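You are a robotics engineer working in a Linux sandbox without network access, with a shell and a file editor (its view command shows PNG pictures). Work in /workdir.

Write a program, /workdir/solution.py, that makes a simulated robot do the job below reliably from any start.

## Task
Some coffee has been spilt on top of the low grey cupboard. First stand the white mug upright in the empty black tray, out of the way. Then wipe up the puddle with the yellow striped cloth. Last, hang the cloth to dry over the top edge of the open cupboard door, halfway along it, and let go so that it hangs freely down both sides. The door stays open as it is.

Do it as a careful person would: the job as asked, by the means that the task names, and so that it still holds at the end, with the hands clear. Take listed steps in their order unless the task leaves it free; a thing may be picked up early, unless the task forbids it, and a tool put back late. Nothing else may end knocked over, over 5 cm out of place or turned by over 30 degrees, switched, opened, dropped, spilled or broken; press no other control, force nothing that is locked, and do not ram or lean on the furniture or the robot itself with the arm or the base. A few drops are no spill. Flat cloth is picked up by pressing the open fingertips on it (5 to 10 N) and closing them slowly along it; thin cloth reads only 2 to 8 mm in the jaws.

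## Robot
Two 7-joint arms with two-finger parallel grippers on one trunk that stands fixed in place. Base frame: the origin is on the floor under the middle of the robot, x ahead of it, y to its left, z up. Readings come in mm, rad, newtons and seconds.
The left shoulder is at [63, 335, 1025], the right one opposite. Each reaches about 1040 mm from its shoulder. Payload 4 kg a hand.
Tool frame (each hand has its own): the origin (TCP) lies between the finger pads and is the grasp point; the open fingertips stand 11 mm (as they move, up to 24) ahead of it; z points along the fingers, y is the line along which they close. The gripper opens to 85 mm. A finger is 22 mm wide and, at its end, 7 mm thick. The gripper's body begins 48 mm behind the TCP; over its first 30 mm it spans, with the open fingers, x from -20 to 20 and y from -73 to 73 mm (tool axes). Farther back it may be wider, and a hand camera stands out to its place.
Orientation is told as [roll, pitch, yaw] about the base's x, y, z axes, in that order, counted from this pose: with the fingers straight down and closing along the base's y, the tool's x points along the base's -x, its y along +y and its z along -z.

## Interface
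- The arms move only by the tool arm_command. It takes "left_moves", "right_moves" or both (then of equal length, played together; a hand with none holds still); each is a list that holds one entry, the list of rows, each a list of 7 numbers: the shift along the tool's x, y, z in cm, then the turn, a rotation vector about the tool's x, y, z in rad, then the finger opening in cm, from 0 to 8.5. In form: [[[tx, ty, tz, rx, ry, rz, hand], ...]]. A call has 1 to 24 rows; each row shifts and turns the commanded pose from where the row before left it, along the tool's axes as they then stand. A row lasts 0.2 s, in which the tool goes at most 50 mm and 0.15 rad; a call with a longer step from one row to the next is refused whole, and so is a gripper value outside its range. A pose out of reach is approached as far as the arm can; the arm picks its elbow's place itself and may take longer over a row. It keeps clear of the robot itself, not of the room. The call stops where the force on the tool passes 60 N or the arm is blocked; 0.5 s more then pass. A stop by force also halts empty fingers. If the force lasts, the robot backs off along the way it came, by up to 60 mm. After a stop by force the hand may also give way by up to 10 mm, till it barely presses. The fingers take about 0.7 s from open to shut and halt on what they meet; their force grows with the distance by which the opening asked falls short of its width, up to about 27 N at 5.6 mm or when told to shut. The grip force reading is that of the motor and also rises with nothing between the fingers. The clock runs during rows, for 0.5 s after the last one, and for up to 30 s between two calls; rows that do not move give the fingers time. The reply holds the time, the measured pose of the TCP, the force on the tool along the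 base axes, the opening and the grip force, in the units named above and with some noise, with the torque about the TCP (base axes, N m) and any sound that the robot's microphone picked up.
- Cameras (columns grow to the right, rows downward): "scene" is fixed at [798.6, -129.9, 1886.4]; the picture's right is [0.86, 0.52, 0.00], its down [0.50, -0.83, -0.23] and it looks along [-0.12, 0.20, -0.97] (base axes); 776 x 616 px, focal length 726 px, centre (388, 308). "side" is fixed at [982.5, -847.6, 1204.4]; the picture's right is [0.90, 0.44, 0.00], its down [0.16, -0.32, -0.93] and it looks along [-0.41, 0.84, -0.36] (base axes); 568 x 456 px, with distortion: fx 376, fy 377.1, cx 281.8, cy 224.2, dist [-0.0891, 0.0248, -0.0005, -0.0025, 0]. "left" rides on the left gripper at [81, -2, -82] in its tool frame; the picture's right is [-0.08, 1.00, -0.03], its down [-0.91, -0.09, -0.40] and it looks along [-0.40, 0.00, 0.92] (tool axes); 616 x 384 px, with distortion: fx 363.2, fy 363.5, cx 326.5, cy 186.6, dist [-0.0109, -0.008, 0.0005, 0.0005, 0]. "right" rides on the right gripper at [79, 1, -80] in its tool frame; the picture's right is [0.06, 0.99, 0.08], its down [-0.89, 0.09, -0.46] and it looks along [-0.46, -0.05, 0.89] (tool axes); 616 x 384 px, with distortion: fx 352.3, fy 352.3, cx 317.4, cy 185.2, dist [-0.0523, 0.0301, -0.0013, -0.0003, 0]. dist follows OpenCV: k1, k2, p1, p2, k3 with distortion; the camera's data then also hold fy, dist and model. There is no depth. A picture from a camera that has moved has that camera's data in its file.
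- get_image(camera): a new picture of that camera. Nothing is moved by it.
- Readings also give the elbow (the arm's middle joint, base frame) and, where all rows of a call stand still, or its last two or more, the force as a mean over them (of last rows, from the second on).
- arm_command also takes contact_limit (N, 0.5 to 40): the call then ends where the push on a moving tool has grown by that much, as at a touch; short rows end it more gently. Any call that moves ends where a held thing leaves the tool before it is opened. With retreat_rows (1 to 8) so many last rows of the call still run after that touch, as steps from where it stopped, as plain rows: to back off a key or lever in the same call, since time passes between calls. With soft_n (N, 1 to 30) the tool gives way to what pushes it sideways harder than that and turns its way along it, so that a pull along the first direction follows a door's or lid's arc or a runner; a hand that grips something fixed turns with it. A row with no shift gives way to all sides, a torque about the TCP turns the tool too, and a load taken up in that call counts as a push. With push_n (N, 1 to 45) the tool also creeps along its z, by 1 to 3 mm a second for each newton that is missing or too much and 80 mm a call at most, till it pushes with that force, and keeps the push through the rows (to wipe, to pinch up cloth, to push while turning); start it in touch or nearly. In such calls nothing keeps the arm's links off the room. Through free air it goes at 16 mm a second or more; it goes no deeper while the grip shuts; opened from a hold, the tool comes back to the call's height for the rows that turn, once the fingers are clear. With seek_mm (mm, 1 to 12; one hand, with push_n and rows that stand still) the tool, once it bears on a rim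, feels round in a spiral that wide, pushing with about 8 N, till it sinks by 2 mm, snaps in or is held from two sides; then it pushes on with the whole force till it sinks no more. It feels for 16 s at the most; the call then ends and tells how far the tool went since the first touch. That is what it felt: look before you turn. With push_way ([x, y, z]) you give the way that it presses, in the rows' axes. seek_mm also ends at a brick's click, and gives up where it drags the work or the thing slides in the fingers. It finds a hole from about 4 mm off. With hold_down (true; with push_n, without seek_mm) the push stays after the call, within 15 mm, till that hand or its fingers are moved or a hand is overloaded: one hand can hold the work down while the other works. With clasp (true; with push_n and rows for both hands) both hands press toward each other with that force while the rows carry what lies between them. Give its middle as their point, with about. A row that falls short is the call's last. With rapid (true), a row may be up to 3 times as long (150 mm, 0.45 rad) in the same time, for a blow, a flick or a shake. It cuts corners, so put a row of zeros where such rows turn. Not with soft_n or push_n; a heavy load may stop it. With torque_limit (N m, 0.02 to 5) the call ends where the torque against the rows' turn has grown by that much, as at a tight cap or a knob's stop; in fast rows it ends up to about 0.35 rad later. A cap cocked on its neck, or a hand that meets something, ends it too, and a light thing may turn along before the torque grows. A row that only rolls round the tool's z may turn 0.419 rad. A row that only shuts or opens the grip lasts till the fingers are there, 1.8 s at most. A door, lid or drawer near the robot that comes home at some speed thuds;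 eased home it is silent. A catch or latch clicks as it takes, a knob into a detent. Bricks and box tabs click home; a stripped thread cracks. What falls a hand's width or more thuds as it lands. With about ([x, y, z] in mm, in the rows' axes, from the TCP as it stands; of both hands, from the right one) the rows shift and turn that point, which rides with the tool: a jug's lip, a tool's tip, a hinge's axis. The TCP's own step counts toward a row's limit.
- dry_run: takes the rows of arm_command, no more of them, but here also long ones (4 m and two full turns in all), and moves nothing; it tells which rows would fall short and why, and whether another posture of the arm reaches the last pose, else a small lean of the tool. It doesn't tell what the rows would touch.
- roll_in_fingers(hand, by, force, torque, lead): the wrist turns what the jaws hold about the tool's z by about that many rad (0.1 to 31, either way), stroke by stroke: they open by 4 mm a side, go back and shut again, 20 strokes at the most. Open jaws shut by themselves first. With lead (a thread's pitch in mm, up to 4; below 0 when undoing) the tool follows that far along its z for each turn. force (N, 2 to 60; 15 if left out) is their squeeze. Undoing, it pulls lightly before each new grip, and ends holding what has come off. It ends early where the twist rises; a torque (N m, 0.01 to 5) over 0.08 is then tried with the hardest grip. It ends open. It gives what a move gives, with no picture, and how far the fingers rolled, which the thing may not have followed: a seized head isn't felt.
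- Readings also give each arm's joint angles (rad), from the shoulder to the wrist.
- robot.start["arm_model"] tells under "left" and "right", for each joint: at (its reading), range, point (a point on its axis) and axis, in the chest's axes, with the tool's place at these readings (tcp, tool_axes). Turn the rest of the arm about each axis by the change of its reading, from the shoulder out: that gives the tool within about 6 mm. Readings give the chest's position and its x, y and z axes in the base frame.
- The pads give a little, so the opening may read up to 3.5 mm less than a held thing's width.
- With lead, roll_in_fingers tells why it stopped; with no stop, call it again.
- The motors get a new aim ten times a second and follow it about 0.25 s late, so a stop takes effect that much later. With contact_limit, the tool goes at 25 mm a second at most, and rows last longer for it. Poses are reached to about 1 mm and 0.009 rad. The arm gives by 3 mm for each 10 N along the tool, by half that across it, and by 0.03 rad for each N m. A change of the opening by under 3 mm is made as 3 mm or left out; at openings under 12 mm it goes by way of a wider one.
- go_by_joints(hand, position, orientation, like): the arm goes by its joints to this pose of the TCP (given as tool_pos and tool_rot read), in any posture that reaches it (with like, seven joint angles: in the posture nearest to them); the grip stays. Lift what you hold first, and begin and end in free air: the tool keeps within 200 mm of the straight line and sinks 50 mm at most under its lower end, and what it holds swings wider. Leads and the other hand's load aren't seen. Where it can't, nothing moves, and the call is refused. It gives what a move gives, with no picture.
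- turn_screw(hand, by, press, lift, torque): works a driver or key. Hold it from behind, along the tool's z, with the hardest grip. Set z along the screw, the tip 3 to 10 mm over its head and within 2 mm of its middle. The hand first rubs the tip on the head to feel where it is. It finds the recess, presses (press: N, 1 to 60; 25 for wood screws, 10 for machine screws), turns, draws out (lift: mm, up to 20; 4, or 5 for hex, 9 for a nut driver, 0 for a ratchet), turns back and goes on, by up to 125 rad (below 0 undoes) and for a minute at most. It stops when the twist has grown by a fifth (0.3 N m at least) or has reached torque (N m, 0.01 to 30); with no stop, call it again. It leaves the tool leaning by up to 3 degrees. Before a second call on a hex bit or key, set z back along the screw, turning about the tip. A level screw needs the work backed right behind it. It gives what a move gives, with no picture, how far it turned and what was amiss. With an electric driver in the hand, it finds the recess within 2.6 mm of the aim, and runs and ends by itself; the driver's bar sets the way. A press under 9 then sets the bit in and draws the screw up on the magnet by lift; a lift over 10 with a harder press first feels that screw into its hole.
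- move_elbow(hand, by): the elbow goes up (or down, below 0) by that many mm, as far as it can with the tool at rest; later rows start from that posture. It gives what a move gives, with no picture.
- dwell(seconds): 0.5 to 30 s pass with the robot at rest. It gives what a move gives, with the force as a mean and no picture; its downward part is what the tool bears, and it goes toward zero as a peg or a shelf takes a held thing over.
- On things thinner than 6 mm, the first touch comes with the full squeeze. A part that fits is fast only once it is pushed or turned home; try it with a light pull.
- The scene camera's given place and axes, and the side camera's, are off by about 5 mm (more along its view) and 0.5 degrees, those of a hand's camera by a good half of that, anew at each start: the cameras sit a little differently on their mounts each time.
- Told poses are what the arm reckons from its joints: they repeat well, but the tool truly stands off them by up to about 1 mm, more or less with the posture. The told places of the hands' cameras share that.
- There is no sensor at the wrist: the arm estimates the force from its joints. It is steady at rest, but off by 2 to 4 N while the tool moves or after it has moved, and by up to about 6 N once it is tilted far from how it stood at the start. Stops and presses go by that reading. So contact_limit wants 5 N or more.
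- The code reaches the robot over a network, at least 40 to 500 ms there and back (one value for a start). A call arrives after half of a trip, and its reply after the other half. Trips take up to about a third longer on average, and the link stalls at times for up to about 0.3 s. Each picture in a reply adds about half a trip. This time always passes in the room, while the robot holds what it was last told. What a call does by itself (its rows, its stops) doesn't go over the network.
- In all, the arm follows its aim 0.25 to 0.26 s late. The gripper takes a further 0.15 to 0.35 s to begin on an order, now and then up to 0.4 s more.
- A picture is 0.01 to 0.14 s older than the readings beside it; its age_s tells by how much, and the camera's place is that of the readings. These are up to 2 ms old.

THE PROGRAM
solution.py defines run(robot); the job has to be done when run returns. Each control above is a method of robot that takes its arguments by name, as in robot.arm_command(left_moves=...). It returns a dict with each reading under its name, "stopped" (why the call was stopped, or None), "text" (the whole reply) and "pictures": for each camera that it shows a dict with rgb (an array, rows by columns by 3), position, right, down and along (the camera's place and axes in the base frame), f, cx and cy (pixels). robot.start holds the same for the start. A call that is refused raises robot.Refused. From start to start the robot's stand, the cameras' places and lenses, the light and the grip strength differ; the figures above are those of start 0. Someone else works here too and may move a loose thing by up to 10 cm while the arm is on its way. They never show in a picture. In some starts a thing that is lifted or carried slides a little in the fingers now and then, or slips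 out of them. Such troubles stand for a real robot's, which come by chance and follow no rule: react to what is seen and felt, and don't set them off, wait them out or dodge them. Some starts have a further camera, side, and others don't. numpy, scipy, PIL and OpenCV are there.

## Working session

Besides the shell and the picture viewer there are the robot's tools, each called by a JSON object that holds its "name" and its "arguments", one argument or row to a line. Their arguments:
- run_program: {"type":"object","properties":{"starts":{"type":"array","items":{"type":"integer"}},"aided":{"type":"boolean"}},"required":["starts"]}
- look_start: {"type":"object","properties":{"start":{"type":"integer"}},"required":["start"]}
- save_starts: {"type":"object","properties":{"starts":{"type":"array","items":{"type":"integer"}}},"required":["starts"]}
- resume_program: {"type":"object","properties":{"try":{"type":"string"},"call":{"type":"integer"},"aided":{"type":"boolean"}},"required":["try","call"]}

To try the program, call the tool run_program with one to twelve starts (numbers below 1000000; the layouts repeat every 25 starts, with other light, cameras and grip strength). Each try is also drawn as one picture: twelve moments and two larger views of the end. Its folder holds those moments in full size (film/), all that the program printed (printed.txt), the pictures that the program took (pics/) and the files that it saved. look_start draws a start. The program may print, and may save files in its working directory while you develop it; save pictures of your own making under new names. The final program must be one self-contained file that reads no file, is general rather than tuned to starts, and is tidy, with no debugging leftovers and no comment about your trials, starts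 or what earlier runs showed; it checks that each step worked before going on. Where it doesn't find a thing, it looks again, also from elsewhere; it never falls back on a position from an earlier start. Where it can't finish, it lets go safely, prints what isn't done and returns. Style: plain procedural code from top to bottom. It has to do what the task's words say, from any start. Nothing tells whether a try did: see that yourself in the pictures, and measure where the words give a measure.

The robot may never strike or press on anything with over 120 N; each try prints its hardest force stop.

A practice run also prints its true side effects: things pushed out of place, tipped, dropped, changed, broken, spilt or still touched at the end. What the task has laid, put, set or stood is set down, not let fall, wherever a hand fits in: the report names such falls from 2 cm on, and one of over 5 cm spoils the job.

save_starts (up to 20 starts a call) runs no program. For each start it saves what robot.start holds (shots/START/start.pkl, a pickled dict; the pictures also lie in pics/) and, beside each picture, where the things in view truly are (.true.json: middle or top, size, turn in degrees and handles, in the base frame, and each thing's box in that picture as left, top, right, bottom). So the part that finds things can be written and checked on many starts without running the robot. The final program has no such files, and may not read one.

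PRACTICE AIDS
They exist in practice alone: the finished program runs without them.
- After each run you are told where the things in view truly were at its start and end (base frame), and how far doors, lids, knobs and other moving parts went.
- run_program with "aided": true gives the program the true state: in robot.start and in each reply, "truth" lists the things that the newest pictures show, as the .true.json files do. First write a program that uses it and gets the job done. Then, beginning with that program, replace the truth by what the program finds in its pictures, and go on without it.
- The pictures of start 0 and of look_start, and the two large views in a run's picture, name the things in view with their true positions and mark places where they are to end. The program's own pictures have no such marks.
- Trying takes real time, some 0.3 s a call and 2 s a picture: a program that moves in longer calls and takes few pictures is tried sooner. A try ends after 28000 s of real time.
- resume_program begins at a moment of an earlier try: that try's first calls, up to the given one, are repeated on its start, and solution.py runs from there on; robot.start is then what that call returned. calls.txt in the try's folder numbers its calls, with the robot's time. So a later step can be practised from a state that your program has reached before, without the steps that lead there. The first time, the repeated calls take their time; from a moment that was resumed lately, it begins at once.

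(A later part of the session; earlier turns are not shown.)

{"name": "run_program", "arguments": {
  "starts": [130,155,154,162,163,170,166,168,173,189]
}}

```text
start 130: the program ran to its end; ended at 228 s after 84 calls; force stops 0; side effects: none; picture: runs/048_start130/film.png
truly, at the start (base frame, mm): mug middle [933.0, 9.0, 777.0], turned 0.0 degrees; tray top [819.0, 231.0, 737.0], turned -88.0 degrees; dish cloth middle [822.0, -230.0, 733.0], its own corners [[641.0, -102.0, 733.0], [693.0, -400.0, 734.0], [993.0, -354.0, 733.0], [942.0, -56.0, 733.0]], 100% lying open; letter tray middle [819.0, 231.0, 766.0], turned -88.0 degrees
truly, at the end (base frame, mm): mug middle [825.0, 241.0, 781.0], turned 16.0 degrees; tray top [819.0, 231.0, 737.0], turned -88.0 degrees; dish cloth middle [370.0, -441.0, 651.0], its own corners [[373.0, -503.0, 529.0], [305.0, -414.0, 660.0], [434.0, -389.0, 525.0], [373.0, -425.0, 638.0]], 12% lying open; copier power button middle [611.0, 795.0, 1026.0], slid to -0.0 (shut 0.0, open 2.0)
truly, parts that move: copier power button slides from 0 (shut) to 2 (open) mm: -0 at the start, -0 to -0 on the way, -0 at the end; right low cupboard door turns from 0 (shut) to 108 (open) degrees: 104.4 at the start, 104.4 to 104.4 on the way, 104.4 at the end; top drawer unit drawer slides from 0 (shut) to 455 (open) mm: 0 at the start, 0 to 0 on the way, 0 at the end
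All three steps are done.

start 155: the program ran to its end; ended at 290 s after 96 calls; force stops 0; side effects: none; picture: runs/048_start155/film.png
truly, at the start (base frame, mm): mug middle [933.0, 9.0, 777.0], turned 0.0 degrees; tray top [819.0, 231.0, 737.0], turned -88.0 degrees; dish cloth middle [822.0, -230.0, 733.0], its own corners [[641.0, -102.0, 733.0], [693.0, -400.0, 734.0], [993.0, -354.0, 733.0], [942.0, -56.0, 733.0]], 100% lying open; letter tray middle [819.0, 231.0, 766.0], turned -88.0 degrees
truly, at the end (base frame, mm): mug middle [833.0, 248.0, 781.0], turned 16.0 degrees; tray top [819.0, 231.0, 737.0], turned -88.0 degrees; dish cloth middle [366.0, -441.0, 655.0], its own corners [[344.0, -462.0, 537.0], [369.0, -435.0, 637.0], [337.0, -395.0, 544.0], [362.0, -427.0, 633.0]], 10% lying open
truly, parts that move: right low cupboard door turns from 0 (shut) to 108 (open) degrees: 104.4 at the start, 104.4 to 104.4 on the way, 104.4 at the end; top drawer unit drawer slides from 0 (shut) to 455 (open) mm: 0 at the start, 0 to 0 on the way, 0 at the end
All three steps are done.

start 154: the program ran to its end; ended at 223 s after 80 calls; force stops 0; side effects: none; picture: runs/048_start154/film.png
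truly, at the start (base frame, mm): mug middle [850.0, -59.0, 775.0], turned 8.0 degrees; tray top [748.0, 169.0, 729.0], turned -90.0 degrees; dish cloth middle [736.0, -291.0, 725.0], its own corners [[559.0, -157.0, 726.0], [601.0, -457.0, 726.0], [903.0, -420.0, 726.0], [861.0, -121.0, 726.0]], 100% lying open; letter tray middle [748.0, 169.0, 755.0], turned -90.0 degrees
truly, at the end (base frame, mm): mug middle [757.0, 187.0, 778.0], turned 24.0 degrees; tray top [748.0, 169.0, 729.0], turned -90.0 degrees; dish cloth middle [275.0, -500.0, 647.0], its own corners [[255.0, -530.0, 514.0], [274.0, -489.0, 629.0], [284.0, -462.0, 520.0], [266.0, -489.0, 630.0]], 9% lying open
truly, parts that move: right low cupboard door turns from 0 (shut) to 108 (open) degrees: 107.2 at the start, 107.2 to 107.2 on the way, 107.2 at the end; top drawer unit drawer slides from 0 (shut) to 455 (open) mm: 0 at the start, 0 to 0 on the way, 0 at the end
All three steps are done.

start 162: the program ran to its end; ended at 275 s after 99 calls; force stops 0; side effects: none; picture: runs/048_start162/film.png
truly, at the start (base frame, mm): mug middle [852.0, -125.0, 783.0], turned 0.0 degrees; tray top [767.0, 92.0, 737.0], turned -93.0 degrees; dish cloth middle [724.0, -367.0, 733.0], its own corners [[557.0, -221.0, 733.0], [579.0, -523.0, 734.0], [882.0, -507.0, 733.0], [860.0, -206.0, 733.0]], 100% lying open
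truly, at the end (base frame, mm): mug middle [786.0, 111.0, 787.0], turned 17.0 degrees; dish cloth middle [241.0, -495.0, 651.0], its own corners [[211.0, -516.0, 525.0], [200.0, -485.0, 631.0], [194.0, -459.0, 526.0], [204.0, -485.0, 629.0]], 9% lying open
truly, parts that move: right low cupboard door turns from 0 (shut) to 108 (open) degrees: 96.6 at the start, 96.6 to 96.6 on the way, 96.6 at the end; top drawer unit drawer slides from 0 (shut) to 455 (open) mm: 0 at the start, 0 to 0 on the way, 0 at the end
All three steps are done.

start 163: the program ran to its end; ended at 292 s after 96 calls; force stops 0; side effects: none; picture: runs/048_start163/film.png
truly, at the start (base frame, mm): mug middle [1011.0, 166.0, 782.0], turned -9.0 degrees; tray top [893.0, 386.0, 742.0], turned -84.0 degrees; dish cloth middle [928.0, -73.0, 738.0], its own corners [[739.0, 42.0, 739.0], [811.0, -252.0, 739.0], [1108.0, -185.0, 739.0], [1035.0, 109.0, 739.0]], 100% lying open; letter tray middle [893.0, 386.0, 771.0], turned -84.0 degrees
truly, at the end (base frame, mm): mug middle [893.0, 399.0, 786.0], turned 12.0 degrees; tray top [893.0, 386.0, 742.0], turned -84.0 degrees; dish cloth middle [479.0, -223.0, 661.0], its own corners [[494.0, -147.0, 529.0], [524.0, -256.0, 666.0], [532.0, -277.0, 547.0], [481.0, -259.0, 663.0]], 13% lying open
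truly, parts that move: right low cupboard door turns from 0 (shut) to 108 (open) degrees: 81.7 at the start, 81.7 to 81.7 on the way, 81.7 at the end
All three steps are done.

start 170: the program ran to its end; ended at 240 s after 89 calls; force stops 0; side effects: none; picture: runs/048_start170/film.png
truly, at the start (base frame, mm): mug middle [1018.0, 167.0, 768.0], turned 5.0 degrees; tray top [917.0, 382.0, 725.0], turned -86.0 degrees; dish cloth middle [933.0, -78.0, 722.0], its own corners [[748.0, 45.0, 722.0], [808.0, -252.0, 722.0], [1107.0, -197.0, 722.0], [1047.0, 99.0, 722.0]], 100% lying open; letter tray middle [917.0, 382.0, 756.0], turned -86.0 degrees
truly, at the end (base frame, mm): mug middle [910.0, 400.0, 772.0], turned 20.0 degrees; tray top [917.0, 382.0, 725.0], turned -86.0 degrees; dish cloth middle [481.0, -315.0, 645.0], its own corners [[427.0, -298.0, 513.0], [508.0, -352.0, 647.0], [393.0, -358.0, 536.0], [514.0, -343.0, 630.0]], 13% lying open
truly, parts that move: right low cupboard door turns from 0 (shut) to 108 (open) degrees: 105 at the start, 105 to 105 on the way, 105 at the end
All three steps are done.

start 166: the program ran to its end; ended at 238 s after 79 calls; force stops 0; side effects: none; picture: runs/048_start166/film.png
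truly, at the start (base frame, mm): mug middle [566.0, 616.0, 769.0], turned 58.0 degrees; tray top [339.0, 695.0, 726.0], turned -45.0 degrees; dish cloth middle [653.0, 358.0, 722.0], its own corners [[433.0, 330.0, 723.0], [673.0, 146.0, 723.0], [863.0, 383.0, 723.0], [623.0, 567.0, 723.0]], 100% lying open; letter tray middle [339.0, 695.0, 754.0], turned -45.0 degrees; smeared printout middle [102.0, 885.0, 722.0], its own corners [[-77.0, 851.0, 722.0], [74.0, 705.0, 722.0], [281.0, 918.0, 722.0], [130.0, 1064.0, 722.0]], 100% lying open; copier cord middle [264.0, 1122.0, 753.0]
truly, at the end (base frame, mm): mug middle [338.0, 721.0, 773.0], turned 82.0 degrees; tray top [339.0, 695.0, 726.0], turned -45.0 degrees; dish cloth middle [454.0, -84.0, 643.0], its own corners [[426.0, -88.0, 519.0], [472.0, -100.0, 619.0], [446.0, -153.0, 512.0], [470.0, -100.0, 619.0]], 14% lying open; letter tray middle [339.0, 695.0, 754.0], turned -45.0 degrees; smeared printout middle [102.0, 885.0, 722.0], its own corners [[-77.0, 851.0, 722.0], [74.0, 705.0, 722.0], [281.0, 918.0, 722.0], [130.0, 1064.0, 722.0]], 100% lying open
truly, parts that move: right low cupboard door turns from 0 (shut) to 108 (open) degrees: 97.7 at the start, 97.7 to 97.7 on the way, 97.7 at the end
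All three steps are done.

start 168: the program ran to its end; ended at 249 s after 86 calls; force stops 0; side effects: none; picture: runs/048_start168/film.png
truly, at the start (base frame, mm): mug middle [536.0, 648.0, 773.0], turned 67.0 degrees; tray top [296.0, 721.0, 726.0], turned -39.0 degrees; dish cloth middle [644.0, 418.0, 723.0], its own corners [[427.0, 367.0, 723.0], [685.0, 208.0, 723.0], [850.0, 464.0, 723.0], [592.0, 623.0, 723.0]], 100% lying open; letter tray middle [296.0, 721.0, 755.0], turned -39.0 degrees
truly, at the end (base frame, mm): mug middle [286.0, 749.0, 777.0], turned 95.0 degrees; dish cloth middle [482.0, -59.0, 644.0], its own corners [[423.0, -73.0, 531.0], [511.0, -63.0, 633.0], [462.0, -111.0, 522.0], [503.0, -68.0, 620.0]], 10% lying open; letter tray middle [296.0, 721.0, 755.0], turned -39.0 degrees; smeared printout middle [41.0, 885.0, 723.0], its own corners [[-133.0, 833.0, 723.0], [32.0, 703.0, 723.0], [215.0, 937.0, 722.0], [50.0, 1067.0, 723.0]], 100% lying open
truly, parts that move: right low cupboard door turns from 0 (shut) to 108 (open) degrees: 98.3 at the start, 98.3 to 98.3 on the way, 98.3 at the end
All three steps are done.

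start 173: the program ran to its end; ended at 227 s after 79 calls; force stops 0; side effects: none; picture: runs/048_start173/film.png
truly, at the start (base frame, mm): mug middle [595.0, 642.0, 787.0], turned 27.0 degrees; tray top [357.0, 714.0, 742.0], turned -43.0 degrees; dish cloth middle [685.0, 390.0, 738.0], its own corners [[466.0, 353.0, 738.0], [714.0, 178.0, 739.0], [894.0, 423.0, 738.0], [646.0, 598.0, 738.0]], 100% lying open; letter tray middle [357.0, 714.0, 772.0], turned -43.0 degrees
truly, at the end (base frame, mm): mug middle [360.0, 737.0, 791.0], turned 53.0 degrees; dish cloth middle [495.0, -64.0, 660.0], its own corners [[467.0, -72.0, 532.0], [501.0, -85.0, 634.0], [495.0, -127.0, 535.0], [488.0, -88.0, 632.0]], 14% lying open; letter tray middle [357.0, 714.0, 772.0], turned -43.0 degrees; smeared printout middle [112.0, 893.0, 738.0], its own corners [[-65.0, 852.0, 738.0], [92.0, 712.0, 738.0], [290.0, 934.0, 738.0], [133.0, 1073.0, 738.0]], 100% lying open
truly, parts that move: right low cupboard door turns from 0 (shut) to 108 (open) degrees: 96.6 at the start, 96.6 to 96.6 on the way, 96.6 at the end
All three steps are done.

start 189: the program ran to its end; ended at 243 s after 84 calls; force stops 0; side effects: none; picture: runs/048_start189/film.png
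truly, at the start (base frame, mm): mug middle [790.0, -105.0, 783.0], turned 9.0 degrees; tray top [694.0, 104.0, 740.0], turned -89.0 degrees; dish cloth middle [685.0, -357.0, 737.0], its own corners [[507.0, -223.0, 737.0], [551.0, -523.0, 738.0], [852.0, -485.0, 737.0], [809.0, -186.0, 737.0]], 100% lying open; letter tray middle [694.0, 104.0, 767.0], turned -89.0 degrees
truly, at the end (base frame, mm): mug middle [702.0, 120.0, 786.0], turned 30.0 degrees; dish cloth middle [252.0, -488.0, 660.0], its own corners [[236.0, -523.0, 530.0], [189.0, -478.0, 646.0], [277.0, -460.0, 532.0], [254.0, -483.0, 633.0]], 14% lying open
truly, parts that move: right low cupboard door turns from 0 (shut) to 108 (open) degrees: 90 at the start, 90 to 90 on the way, 90 at the end; top drawer unit drawer slides from 0 (shut) to 455 (open) mm: 0 at the start, 0 to 0 on the way, 0 at the end
All three steps are done.
```

```bash
cd /workdir; ./brief.sh 048 | sed 's/dr \([0-9.]*\) [0-9.]* \([0-9.]*\) \[[^]]*\]/dr \2/; s/|sv [^|]*//g'; python3 - <<'E'
import glob,cv2,numpy as np
from mont import mont
ims=[];labs=[]
for d in sorted(glob.glob('runs/048_*')):
    fs=sorted(glob.glob(d+'/pics/*.png')); i=[k for k,f in enumerate(fs) if f.endswith('scene.png')][2]
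    ims.append(cv2.imread(fs[i+3])); labs.append(d[-3:])
mont(ims,'tmp/m.png',5,290,labs)
E
```

```text
start130 lifted 0 91.5| 8.4|set down 4.4|L520}|pi 0.00 dz -7.3 2.00 23.0|stain 173|stain 0.00|stain 0.00|length 326|dr 0.88|parts [[153 -14.5] [195 -38.8]]|
start154 lifted 0 91.0| 8.8|set down 3.8|L524}|pi 0.00 dz -6.8 3.2 10.9|stain 1.32|stain 0.00|length 323|dr 1.47|parts [[141 -10.6] [201 -6.5]]|
start155 hover None|lifted 0 92.5| 8.4|set down 4.0|L520}|pi 0.00 dz -4.5 2.00 45.0|stain 5.6|stain 0.00|stain 0.00|length 327|dr 0.99|parts [[168 -6.9] [222 6.2]]|
start162 hover None|lifted 0 92.2| 8.4|set down 4.4|L518}|pi 0.00 dz -7.0 2.40 7.7|stain 116|stain 0.00|stain 0.00|length 325|dr 1.36|parts [[150 -3.6] [204 -2.80]]|
start163 lifted 0 93.3| 8.8|set down 4.3|L520}|pi 0.32 dz -5.8 2.00 96.6|stain None|stain None|stain None|stain None|stain 0.00|stain None|stain 0.00|length 322|dr 2.53|parts [[120 -10.1] [213 -32.7]]|
start166 lifted 0 92.4| 7.6|set down 4.3|L516}|pi 0.00 dz -1.55 2.00 22.5|stain 0.00|stain 0.00|length 322|dr 0.87|parts [[174 -2.60] [210 -16.1]]|
start168 lifted 0 92.4| 7.1|set down 4.2|L520}|pi 0.00 dz -9.7 2.50 18.7|stain 16.5|stain 0.00|stain 0.00|length 324|dr 2.26|parts [[192 -6.1] [153 1.95]]|
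start170 lifted 40 86.6| 8.3|set down 3.8|L518}|pi 0.36 dz -11.9 1.90 24.2|stain 281|stain 0.00|stain 0.00|length 330|dr 0.96|parts [[198 -12.3] [153 16.4]]|
start173 lifted 0 91.6| 7.2|set down 4.2|L520}|pi 0.00 dz -5.8 2.50 9.7|stain 0.00|stain 0.00|length 326|dr 1.21|parts [[171 -3.9] [204 -15.4]]|
start189 lifted 0 92.6| 8.6|set down 3.6|L516}|pi 0.00 dz -2.35 2.00 80.8|stain 288|stain 0.00|stain 0.00|length 324|dr 1.85|parts [[204 -42.7] [189 -36.8]]|
```

View /workdir/tmp/m.png

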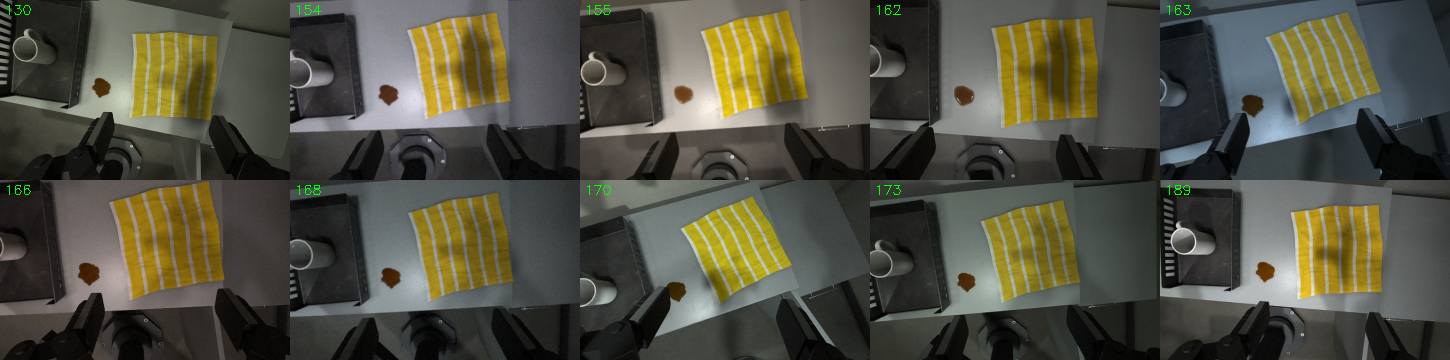

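```bash
cd /workdir && python3 - <<'E'
from ed import *
C.rep('door["middle"] - 18 * hingeward','door["middle"] - 22 * hingeward')
E
python3 final.py && python3 -c "import solution" && awk 'length>120{print FNR": "$0}' solution.py; grep -o '^def [a-z_]*' solution.py | sort | uniq -d; grep -nE '(^|[^.])log\(|keep\(|open\(|pickle|truth' solution.py; cp solution.py tmp/final3.py; md5sum solution.py
```

```text
db5d651fa45d388b9bf42464bb14cfc2  solution.py
```

{"name": "run_program", "arguments": {
  "starts": [5004,7305,12012,20013,31020,44021,50007,61214,70003,88800,91019,123424]
}}

```text
start 5004: the program ran to its end; ended at 282 s after 91 calls; force stops 0; side effects: dish cloth on the floor; picture: runs/049_start5004/film.png
truly, at the start (base frame, mm): mug middle [850.0, -59.0, 775.0], turned 8.0 degrees; tray top [748.0, 170.0, 729.0], turned -90.0 degrees; dish cloth middle [736.0, -291.0, 725.0], its own corners [[559.0, -157.0, 726.0], [601.0, -457.0, 726.0], [903.0, -420.0, 726.0], [861.0, -121.0, 726.0]], 100% lying open; letter tray middle [748.0, 170.0, 755.0], turned -90.0 degrees
truly, at the end (base frame, mm): mug middle [759.0, 179.0, 778.0], turned 26.0 degrees; tray top [748.0, 170.0, 729.0], turned -90.0 degrees; dish cloth middle [313.0, -633.0, 11.0], its own corners [[242.0, -666.0, 2.0], [232.0, -608.0, 42.0], [376.0, -494.0, -2.0], [309.0, -670.0, 42.0]], 39% lying open
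truly, parts that move: right low cupboard door turns from 0 (shut) to 108 (open) degrees: 107.2 at the start, 107.2 to 107.2 on the way, 107.2 at the end; top drawer unit drawer slides from 0 (shut) to 455 (open) mm: 0 at the start, 0 to 0 on the way, 0 at the end
Not done: hang the cloth over the door

start 7305: the program ran to its end; ended at 238 s after 77 calls; force stops 0; side effects: none; picture: runs/049_start7305/film.png
truly, at the start (base frame, mm): mug middle [933.0, 9.0, 777.0], turned 0.0 degrees; tray top [819.0, 231.0, 737.0], turned -88.0 degrees; dish cloth middle [822.0, -230.0, 733.0], its own corners [[641.0, -102.0, 733.0], [693.0, -400.0, 734.0], [993.0, -354.0, 733.0], [942.0, -56.0, 733.0]], 100% lying open; letter tray middle [819.0, 231.0, 766.0], turned -88.0 degrees; smeared printout middle [773.0, 531.0, 733.0], its own corners [[618.0, 627.0, 733.0], [630.0, 417.0, 733.0], [927.0, 434.0, 733.0], [915.0, 644.0, 733.0]], 100% lying open
truly, at the end (base frame, mm): mug middle [827.0, 241.0, 781.0], turned 16.0 degrees; tray top [819.0, 231.0, 737.0], turned -88.0 degrees; dish cloth middle [363.0, -440.0, 653.0], its own corners [[335.0, -472.0, 524.0], [297.0, -440.0, 642.0], [337.0, -406.0, 533.0], [289.0, -433.0, 640.0]], 12% lying open
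truly, parts that move: right low cupboard door turns from 0 (shut) to 108 (open) degrees: 104.4 at the start, 104.4 to 104.4 on the way, 104.4 at the end; top drawer unit drawer slides from 0 (shut) to 455 (open) mm: 0 at the start, 0 to 0 on the way, 0 at the end
All three steps are done.

start 12012: the program ran to its end; ended at 264 s after 97 calls; force stops 0; side effects: none; picture: runs/049_start12012/film.png
truly, at the start (base frame, mm): mug middle [852.0, -125.0, 783.0], turned 0.0 degrees; tray top [767.0, 92.0, 737.0], turned -93.0 degrees; dish cloth middle [725.0, -367.0, 733.0], its own corners [[557.0, -221.0, 733.0], [579.0, -523.0, 734.0], [882.0, -507.0, 733.0], [860.0, -205.0, 733.0]], 100% lying open; letter tray middle [767.0, 92.0, 766.0], turned -93.0 degrees
truly, at the end (base frame, mm): mug middle [782.0, 105.0, 787.0], turned 13.0 degrees; dish cloth middle [247.0, -494.0, 653.0], its own corners [[206.0, -540.0, 531.0], [204.0, -493.0, 629.0], [206.0, -450.0, 531.0], [216.0, -489.0, 621.0]], 14% lying open
truly, parts that move: right low cupboard door turns from 0 (shut) to 108 (open) degrees: 96.6 at the start, 96.6 to 96.6 on the way, 96.6 at the end; top drawer unit drawer slides from 0 (shut) to 455 (open) mm: 0 at the start, 0 to 0 on the way, 0 at the end
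All three steps are done.

start 20013: the program ran to its end; ended at 235 s after 85 calls; force stops 0; side effects: none; picture: runs/049_start20013/film.png
truly, at the start (base frame, mm): mug middle [1011.0, 166.0, 782.0], turned -9.0 degrees; tray top [893.0, 386.0, 742.0], turned -84.0 degrees; dish cloth middle [928.0, -73.0, 738.0], its own corners [[739.0, 42.0, 739.0], [811.0, -252.0, 739.0], [1108.0, -185.0, 739.0], [1035.0, 109.0, 739.0]], 100% lying open; letter tray middle [893.0, 386.0, 771.0], turned -84.0 degrees
truly, at the end (base frame, mm): mug middle [902.0, 393.0, 786.0], turned 4.0 degrees; tray top [893.0, 386.0, 742.0], turned -84.0 degrees; dish cloth middle [467.0, -222.0, 661.0], its own corners [[415.0, -186.0, 532.0], [463.0, -249.0, 652.0], [384.0, -248.0, 545.0], [457.0, -247.0, 640.0]], 13% lying open
truly, parts that move: right low cupboard door turns from 0 (shut) to 108 (open) degrees: 81.7 at the start, 81.7 to 81.7 on the way, 81.7 at the end
All three steps are done.

start 31020: the program ran to its end; ended at 271 s after 90 calls; force stops 0; side effects: none; picture: runs/049_start31020/film.png
truly, at the start (base frame, mm): mug middle [1018.0, 167.0, 768.0], turned 5.0 degrees; tray top [917.0, 382.0, 725.0], turned -86.0 degrees; dish cloth middle [933.0, -78.0, 722.0], its own corners [[748.0, 45.0, 722.0], [808.0, -252.0, 722.0], [1107.0, -197.0, 722.0], [1047.0, 99.0, 722.0]], 100% lying open
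truly, at the end (base frame, mm): mug middle [903.0, 395.0, 772.0], turned 17.0 degrees; tray top [917.0, 382.0, 725.0], turned -86.0 degrees; dish cloth middle [480.0, -319.0, 641.0], its own corners [[432.0, -311.0, 533.0], [443.0, -358.0, 630.0], [482.0, -324.0, 499.0], [482.0, -320.0, 599.0]], 8% lying open
truly, parts that move: right low cupboard door turns from 0 (shut) to 108 (open) degrees: 105 at the start, 105 to 105 on the way, 105 at the end
All three steps are done.

start 44021: the program ran to its end; ended at 279 s after 87 calls; force stops 0; side effects: none; picture: runs/049_start44021/film.png
truly, at the start (base frame, mm): mug middle [616.0, 579.0, 782.0], turned 42.0 degrees; tray top [400.0, 669.0, 740.0], turned -48.0 degrees; dish cloth middle [697.0, 316.0, 736.0], its own corners [[475.0, 300.0, 737.0], [705.0, 103.0, 737.0], [907.0, 330.0, 737.0], [678.0, 527.0, 737.0]], 100% lying open; letter tray middle [400.0, 669.0, 771.0], turned -48.0 degrees
truly, at the end (base frame, mm): mug middle [418.0, 712.0, 787.0], turned 54.0 degrees; tray top [400.0, 669.0, 740.0], turned -48.0 degrees; dish cloth middle [446.0, -115.0, 659.0], its own corners [[393.0, -126.0, 534.0], [463.0, -139.0, 647.0], [401.0, -186.0, 541.0], [476.0, -127.0, 643.0]], 13% lying open; letter tray middle [400.0, 669.0, 771.0], turned -48.0 degrees; smeared printout middle [174.0, 871.0, 736.0], its own corners [[-7.0, 847.0, 736.0], [136.0, 693.0, 736.0], [354.0, 895.0, 736.0], [211.0, 1049.0, 736.0]], 100% lying open
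truly, parts that move: right low cupboard door turns from 0 (shut) to 108 (open) degrees: 93.4 at the start, 93.4 to 93.4 on the way, 93.4 at the end
All three steps are done.

start 50007: the program ran to its end; ended at 264 s after 107 calls; force stops 0; side effects: none; picture: runs/049_start50007/film.png
truly, at the start (base frame, mm): mug middle [520.0, 676.0, 788.0], turned 58.0 degrees; tray top [273.0, 749.0, 744.0], turned -42.0 degrees; dish cloth middle [603.0, 427.0, 740.0], its own corners [[385.0, 389.0, 741.0], [633.0, 216.0, 741.0], [811.0, 462.0, 741.0], [563.0, 635.0, 741.0]], 100% lying open; letter tray middle [273.0, 749.0, 774.0], turned -42.0 degrees
truly, at the end (base frame, mm): mug middle [267.0, 778.0, 792.0], turned 65.0 degrees; dish cloth middle [385.0, -18.0, 657.0], its own corners [[356.0, -6.0, 535.0], [355.0, -88.0, 648.0], [391.0, -24.0, 516.0], [358.0, -50.0, 638.0]], 9% lying open; letter tray middle [273.0, 749.0, 774.0], turned -42.0 degrees; smeared printout middle [27.0, 927.0, 740.0], its own corners [[-150.0, 885.0, 740.0], [8.0, 746.0, 740.0], [204.0, 969.0, 740.0], [47.0, 1107.0, 740.0]], 100% lying open
truly, parts that move: right low cupboard door turns from 0 (shut) to 108 (open) degrees: 90 at the start, 90 to 90 on the way, 90 at the end
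All three steps are done.

start 61214: the program ran to its end; ended at 238 s after 81 calls; force stops 0; side effects: none; picture: runs/049_start61214/film.png
truly, at the start (base frame, mm): mug middle [790.0, -105.0, 783.0], turned 9.0 degrees; tray top [694.0, 105.0, 740.0], turned -89.0 degrees; dish cloth middle [685.0, -356.0, 737.0], its own corners [[508.0, -223.0, 737.0], [551.0, -523.0, 738.0], [853.0, -485.0, 737.0], [809.0, -185.0, 737.0]], 100% lying open; letter tray middle [694.0, 105.0, 767.0], turned -89.0 degrees; smeared printout middle [656.0, 405.0, 737.0], its own corners [[505.0, 506.0, 737.0], [511.0, 296.0, 737.0], [808.0, 305.0, 737.0], [802.0, 515.0, 737.0]], 100% lying open
truly, at the end (base frame, mm): mug middle [702.0, 113.0, 786.0], turned 26.0 degrees; tray top [694.0, 105.0, 740.0], turned -89.0 degrees; dish cloth middle [251.0, -492.0, 662.0], its own corners [[191.0, -515.0, 547.0], [273.0, -427.0, 662.0], [215.0, -461.0, 542.0], [227.0, -469.0, 646.0]], 15% lying open
truly, parts that move: right low cupboard door turns from 0 (shut) to 108 (open) degrees: 90 at the start, 90 to 90 on the way, 90 at the end; top drawer unit drawer slides from 0 (shut) to 455 (open) mm: 0 at the start, 0 to 0 on the way, 0 at the end
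All three steps are done.

start 70003: the program ran to its end; ended at 260 s after 87 calls; force stops 0; side effects: none; picture: runs/049_start70003/film.png
truly, at the start (base frame, mm): mug middle [647.0, 546.0, 781.0], turned 33.0 degrees; tray top [420.0, 657.0, 734.0], turned -49.0 degrees; dish cloth middle [710.0, 299.0, 731.0], its own corners [[489.0, 286.0, 731.0], [715.0, 85.0, 731.0], [921.0, 309.0, 731.0], [695.0, 510.0, 731.0]], 100% lying open; letter tray middle [420.0, 657.0, 762.0], turned -49.0 degrees
truly, at the end (base frame, mm): mug middle [424.0, 679.0, 785.0], turned 62.0 degrees; tray top [420.0, 657.0, 734.0], turned -49.0 degrees; dish cloth middle [460.0, -134.0, 650.0], its own corners [[409.0, -157.0, 528.0], [475.0, -144.0, 648.0], [435.0, -194.0, 524.0], [451.0, -181.0, 631.0]], 9% lying open; letter tray middle [420.0, 657.0, 762.0], turned -49.0 degrees; smeared printout middle [197.0, 862.0, 730.0], its own corners [[16.0, 841.0, 731.0], [156.0, 685.0, 731.0], [377.0, 883.0, 730.0], [237.0, 1040.0, 730.0]], 100% lying open; copier power button middle [-95.0, 968.0, 1023.0], slid to -0.0 (shut 0.0, open 2.0)
truly, parts that move: copier power button slides from 0 (shut) to 2 (open) mm: -0 at the start, -0 to -0 on the way, -0 at the end; right low cupboard door turns from 0 (shut) to 108 (open) degrees: 95.8 at the start, 95.8 to 95.8 on the way, 95.8 at the end
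All three steps are done.

start 88800: the program ran to its end; ended at 377 s after 134 calls; force stops 0; side effects: none; picture: runs/049_start88800/film.png
truly, at the start (base frame, mm): mug middle [1006.0, 141.0, 776.0], turned 12.0 degrees; tray top [885.0, 358.0, 731.0], turned -87.0 degrees; dish cloth middle [897.0, -103.0, 727.0], its own corners [[714.0, 22.0, 728.0], [771.0, -275.0, 728.0], [1071.0, -224.0, 728.0], [1013.0, 73.0, 728.0]], 100% lying open
truly, at the end (base frame, mm): mug middle [889.0, 368.0, 779.0], turned 30.0 degrees; tray top [885.0, 358.0, 731.0], turned -87.0 degrees; dish cloth middle [440.0, -231.0, 650.0], its own corners [[399.0, -193.0, 534.0], [434.0, -232.0, 637.0], [381.0, -268.0, 515.0], [463.0, -232.0, 614.0]], 17% lying open
truly, parts that move: right low cupboard door turns from 0 (shut) to 108 (open) degrees: 80.4 at the start, 80.4 to 80.4 on the way, 80.4 at the end
All three steps are done.

start 91019: the program ran to its end; ended at 272 s after 105 calls; force stops 0; side effects: none; picture: runs/049_start91019/film.png
truly, at the start (base frame, mm): mug middle [482.0, 643.0, 778.0], turned 43.0 degrees; tray top [249.0, 701.0, 737.0], turned -36.0 degrees; dish cloth middle [612.0, 416.0, 734.0], its own corners [[398.0, 355.0, 734.0], [664.0, 209.0, 735.0], [815.0, 473.0, 734.0], [549.0, 618.0, 734.0]], 100% lying open; letter tray middle [249.0, 701.0, 764.0], turned -36.0 degrees
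truly, at the end (base frame, mm): mug middle [247.0, 720.0, 781.0], turned 66.0 degrees; tray top [249.0, 701.0, 737.0], turned -36.0 degrees; dish cloth middle [501.0, -78.0, 657.0], its own corners [[475.0, -96.0, 532.0], [530.0, -71.0, 658.0], [517.0, -69.0, 520.0], [531.0, -67.0, 643.0]], 8% lying open; letter tray middle [249.0, 701.0, 764.0], turned -36.0 degrees; smeared printout middle [-15.0, 851.0, 734.0], its own corners [[-186.0, 791.0, 734.0], [-14.0, 669.0, 734.0], [157.0, 912.0, 734.0], [-15.0, 1033.0, 734.0]], 100% lying open
truly, parts that move: right low cupboard door turns from 0 (shut) to 108 (open) degrees: 104.2 at the start, 104.2 to 104.2 on the way, 104.2 at the end
All three steps are done.

start 123424: the program ran to its end; ended at 224 s after 86 calls; force stops 0; side effects: none; picture: runs/049_start123424/film.png
truly, at the start (base frame, mm): mug middle [586.0, 634.0, 788.0], turned 49.0 degrees; tray top [348.0, 702.0, 741.0], turned -42.0 degrees; dish cloth middle [678.0, 381.0, 738.0], its own corners [[460.0, 342.0, 738.0], [709.0, 169.0, 738.0], [887.0, 415.0, 738.0], [638.0, 588.0, 738.0]], 100% lying open; letter tray middle [348.0, 702.0, 769.0], turned -42.0 degrees
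truly, at the end (base frame, mm): mug middle [344.0, 731.0, 792.0], turned 72.0 degrees; tray top [348.0, 702.0, 741.0], turned -42.0 degrees; dish cloth middle [437.0, -51.0, 656.0], its own corners [[427.0, -35.0, 533.0], [449.0, -51.0, 630.0], [493.0, -21.0, 529.0], [477.0, -24.0, 630.0]], 10% lying open; letter tray middle [348.0, 702.0, 769.0], turned -42.0 degrees; smeared printout middle [102.0, 879.0, 737.0], its own corners [[-75.0, 837.0, 737.0], [83.0, 698.0, 738.0], [279.0, 921.0, 737.0], [121.0, 1060.0, 737.0]], 100% lying open
truly, parts that move: right low cupboard door turns from 0 (shut) to 108 (open) degrees: 85.1 at the start, 85.1 to 85.1 on the way, 85.1 at the end
All three steps are done.
```

```bash
cd /workdir && ls runs | tail -15 && ls runs/049_start5004 runs/049_start5004/film runs/049_start5004/pics && cat runs/049_start5004/printed.txt && tail -30 runs/049_start5004/calls.txt; md5sum solution.py; wc solution.py
```

```text
048_start170
048_start173
048_start189
049_start12012
049_start123424
049_start20013
049_start31020
049_start44021
049_start50007
049_start5004
049_start61214
049_start70003
049_start7305
049_start88800
049_start91019
runs/049_start5004:
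calls.txt
film
film.png
pics
printed.txt
solution.py

runs/049_start5004/film:
00_0s.png
01_16s.png
02_42s.png
03_54s.png
04_73s.png
05_94s.png
06_119s.png
07_152s.png
08_188s.png
09_210s.png
10_252s.png
11_282s.png

runs/049_start5004/pics:
000_left.json
000_left.png
000_right.json
000_right.png
000_scene.json
000_scene.png
000_side.json
000_side.png
005_scene.json
005_scene.png
008_left.json
008_left.png
010_left.json
010_left.png
016_right.json
016_right.png
018_right.json
018_right.png
024_right.json
024_right.png
041_right.json
041_right.png
043_right.json
043_right.png
046_scene.json
046_scene.png
048_right.json
048_right.png
051_right.json
051_right.png
055_right.json
055_right.png
061_right.json
061_right.png
075_right.json
075_right.png
084_right.json
084_right.png
093_left.json
093_left.png
101_left.json
101_left.png
108_left.json
108_left.png
115_right.json
115_right.png
116_left.json
116_left.png
Not done: hang the cloth over the door
62 188.2 s arm_command
63 188.3 s get_image
64 189.6 s arm_command
65 192.8 s arm_command
66 196.2 s arm_command
67 199.7 s arm_command
68 203.7 s arm_command
69 210.4 s go_by_joints
70 210.6 s get_image
71 217.0 s go_by_joints
72 220.5 s arm_command
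73 223.7 s arm_command
74 229.0 s arm_command
75 235.8 s go_by_joints
76 235.9 s get_image
77 242.4 s go_by_joints
78 245.0 s arm_command
79 248.0 s arm_command
80 251.9 s arm_command
81 258.2 s go_by_joints
82 258.3 s get_image
83 260.9 s arm_command
84 264.6 s arm_command
85 266.0 s arm_command
86 268.2 s arm_command
87 273.3 s go_by_joints
88 273.5 s get_image
89 273.7 s get_image
90 280.2 s go_by_joints
91 282.2 s go_by_joints
db5d651fa45d388b9bf42464bb14cfc2  solution.py
 1205  7778 57905 solution.py
```

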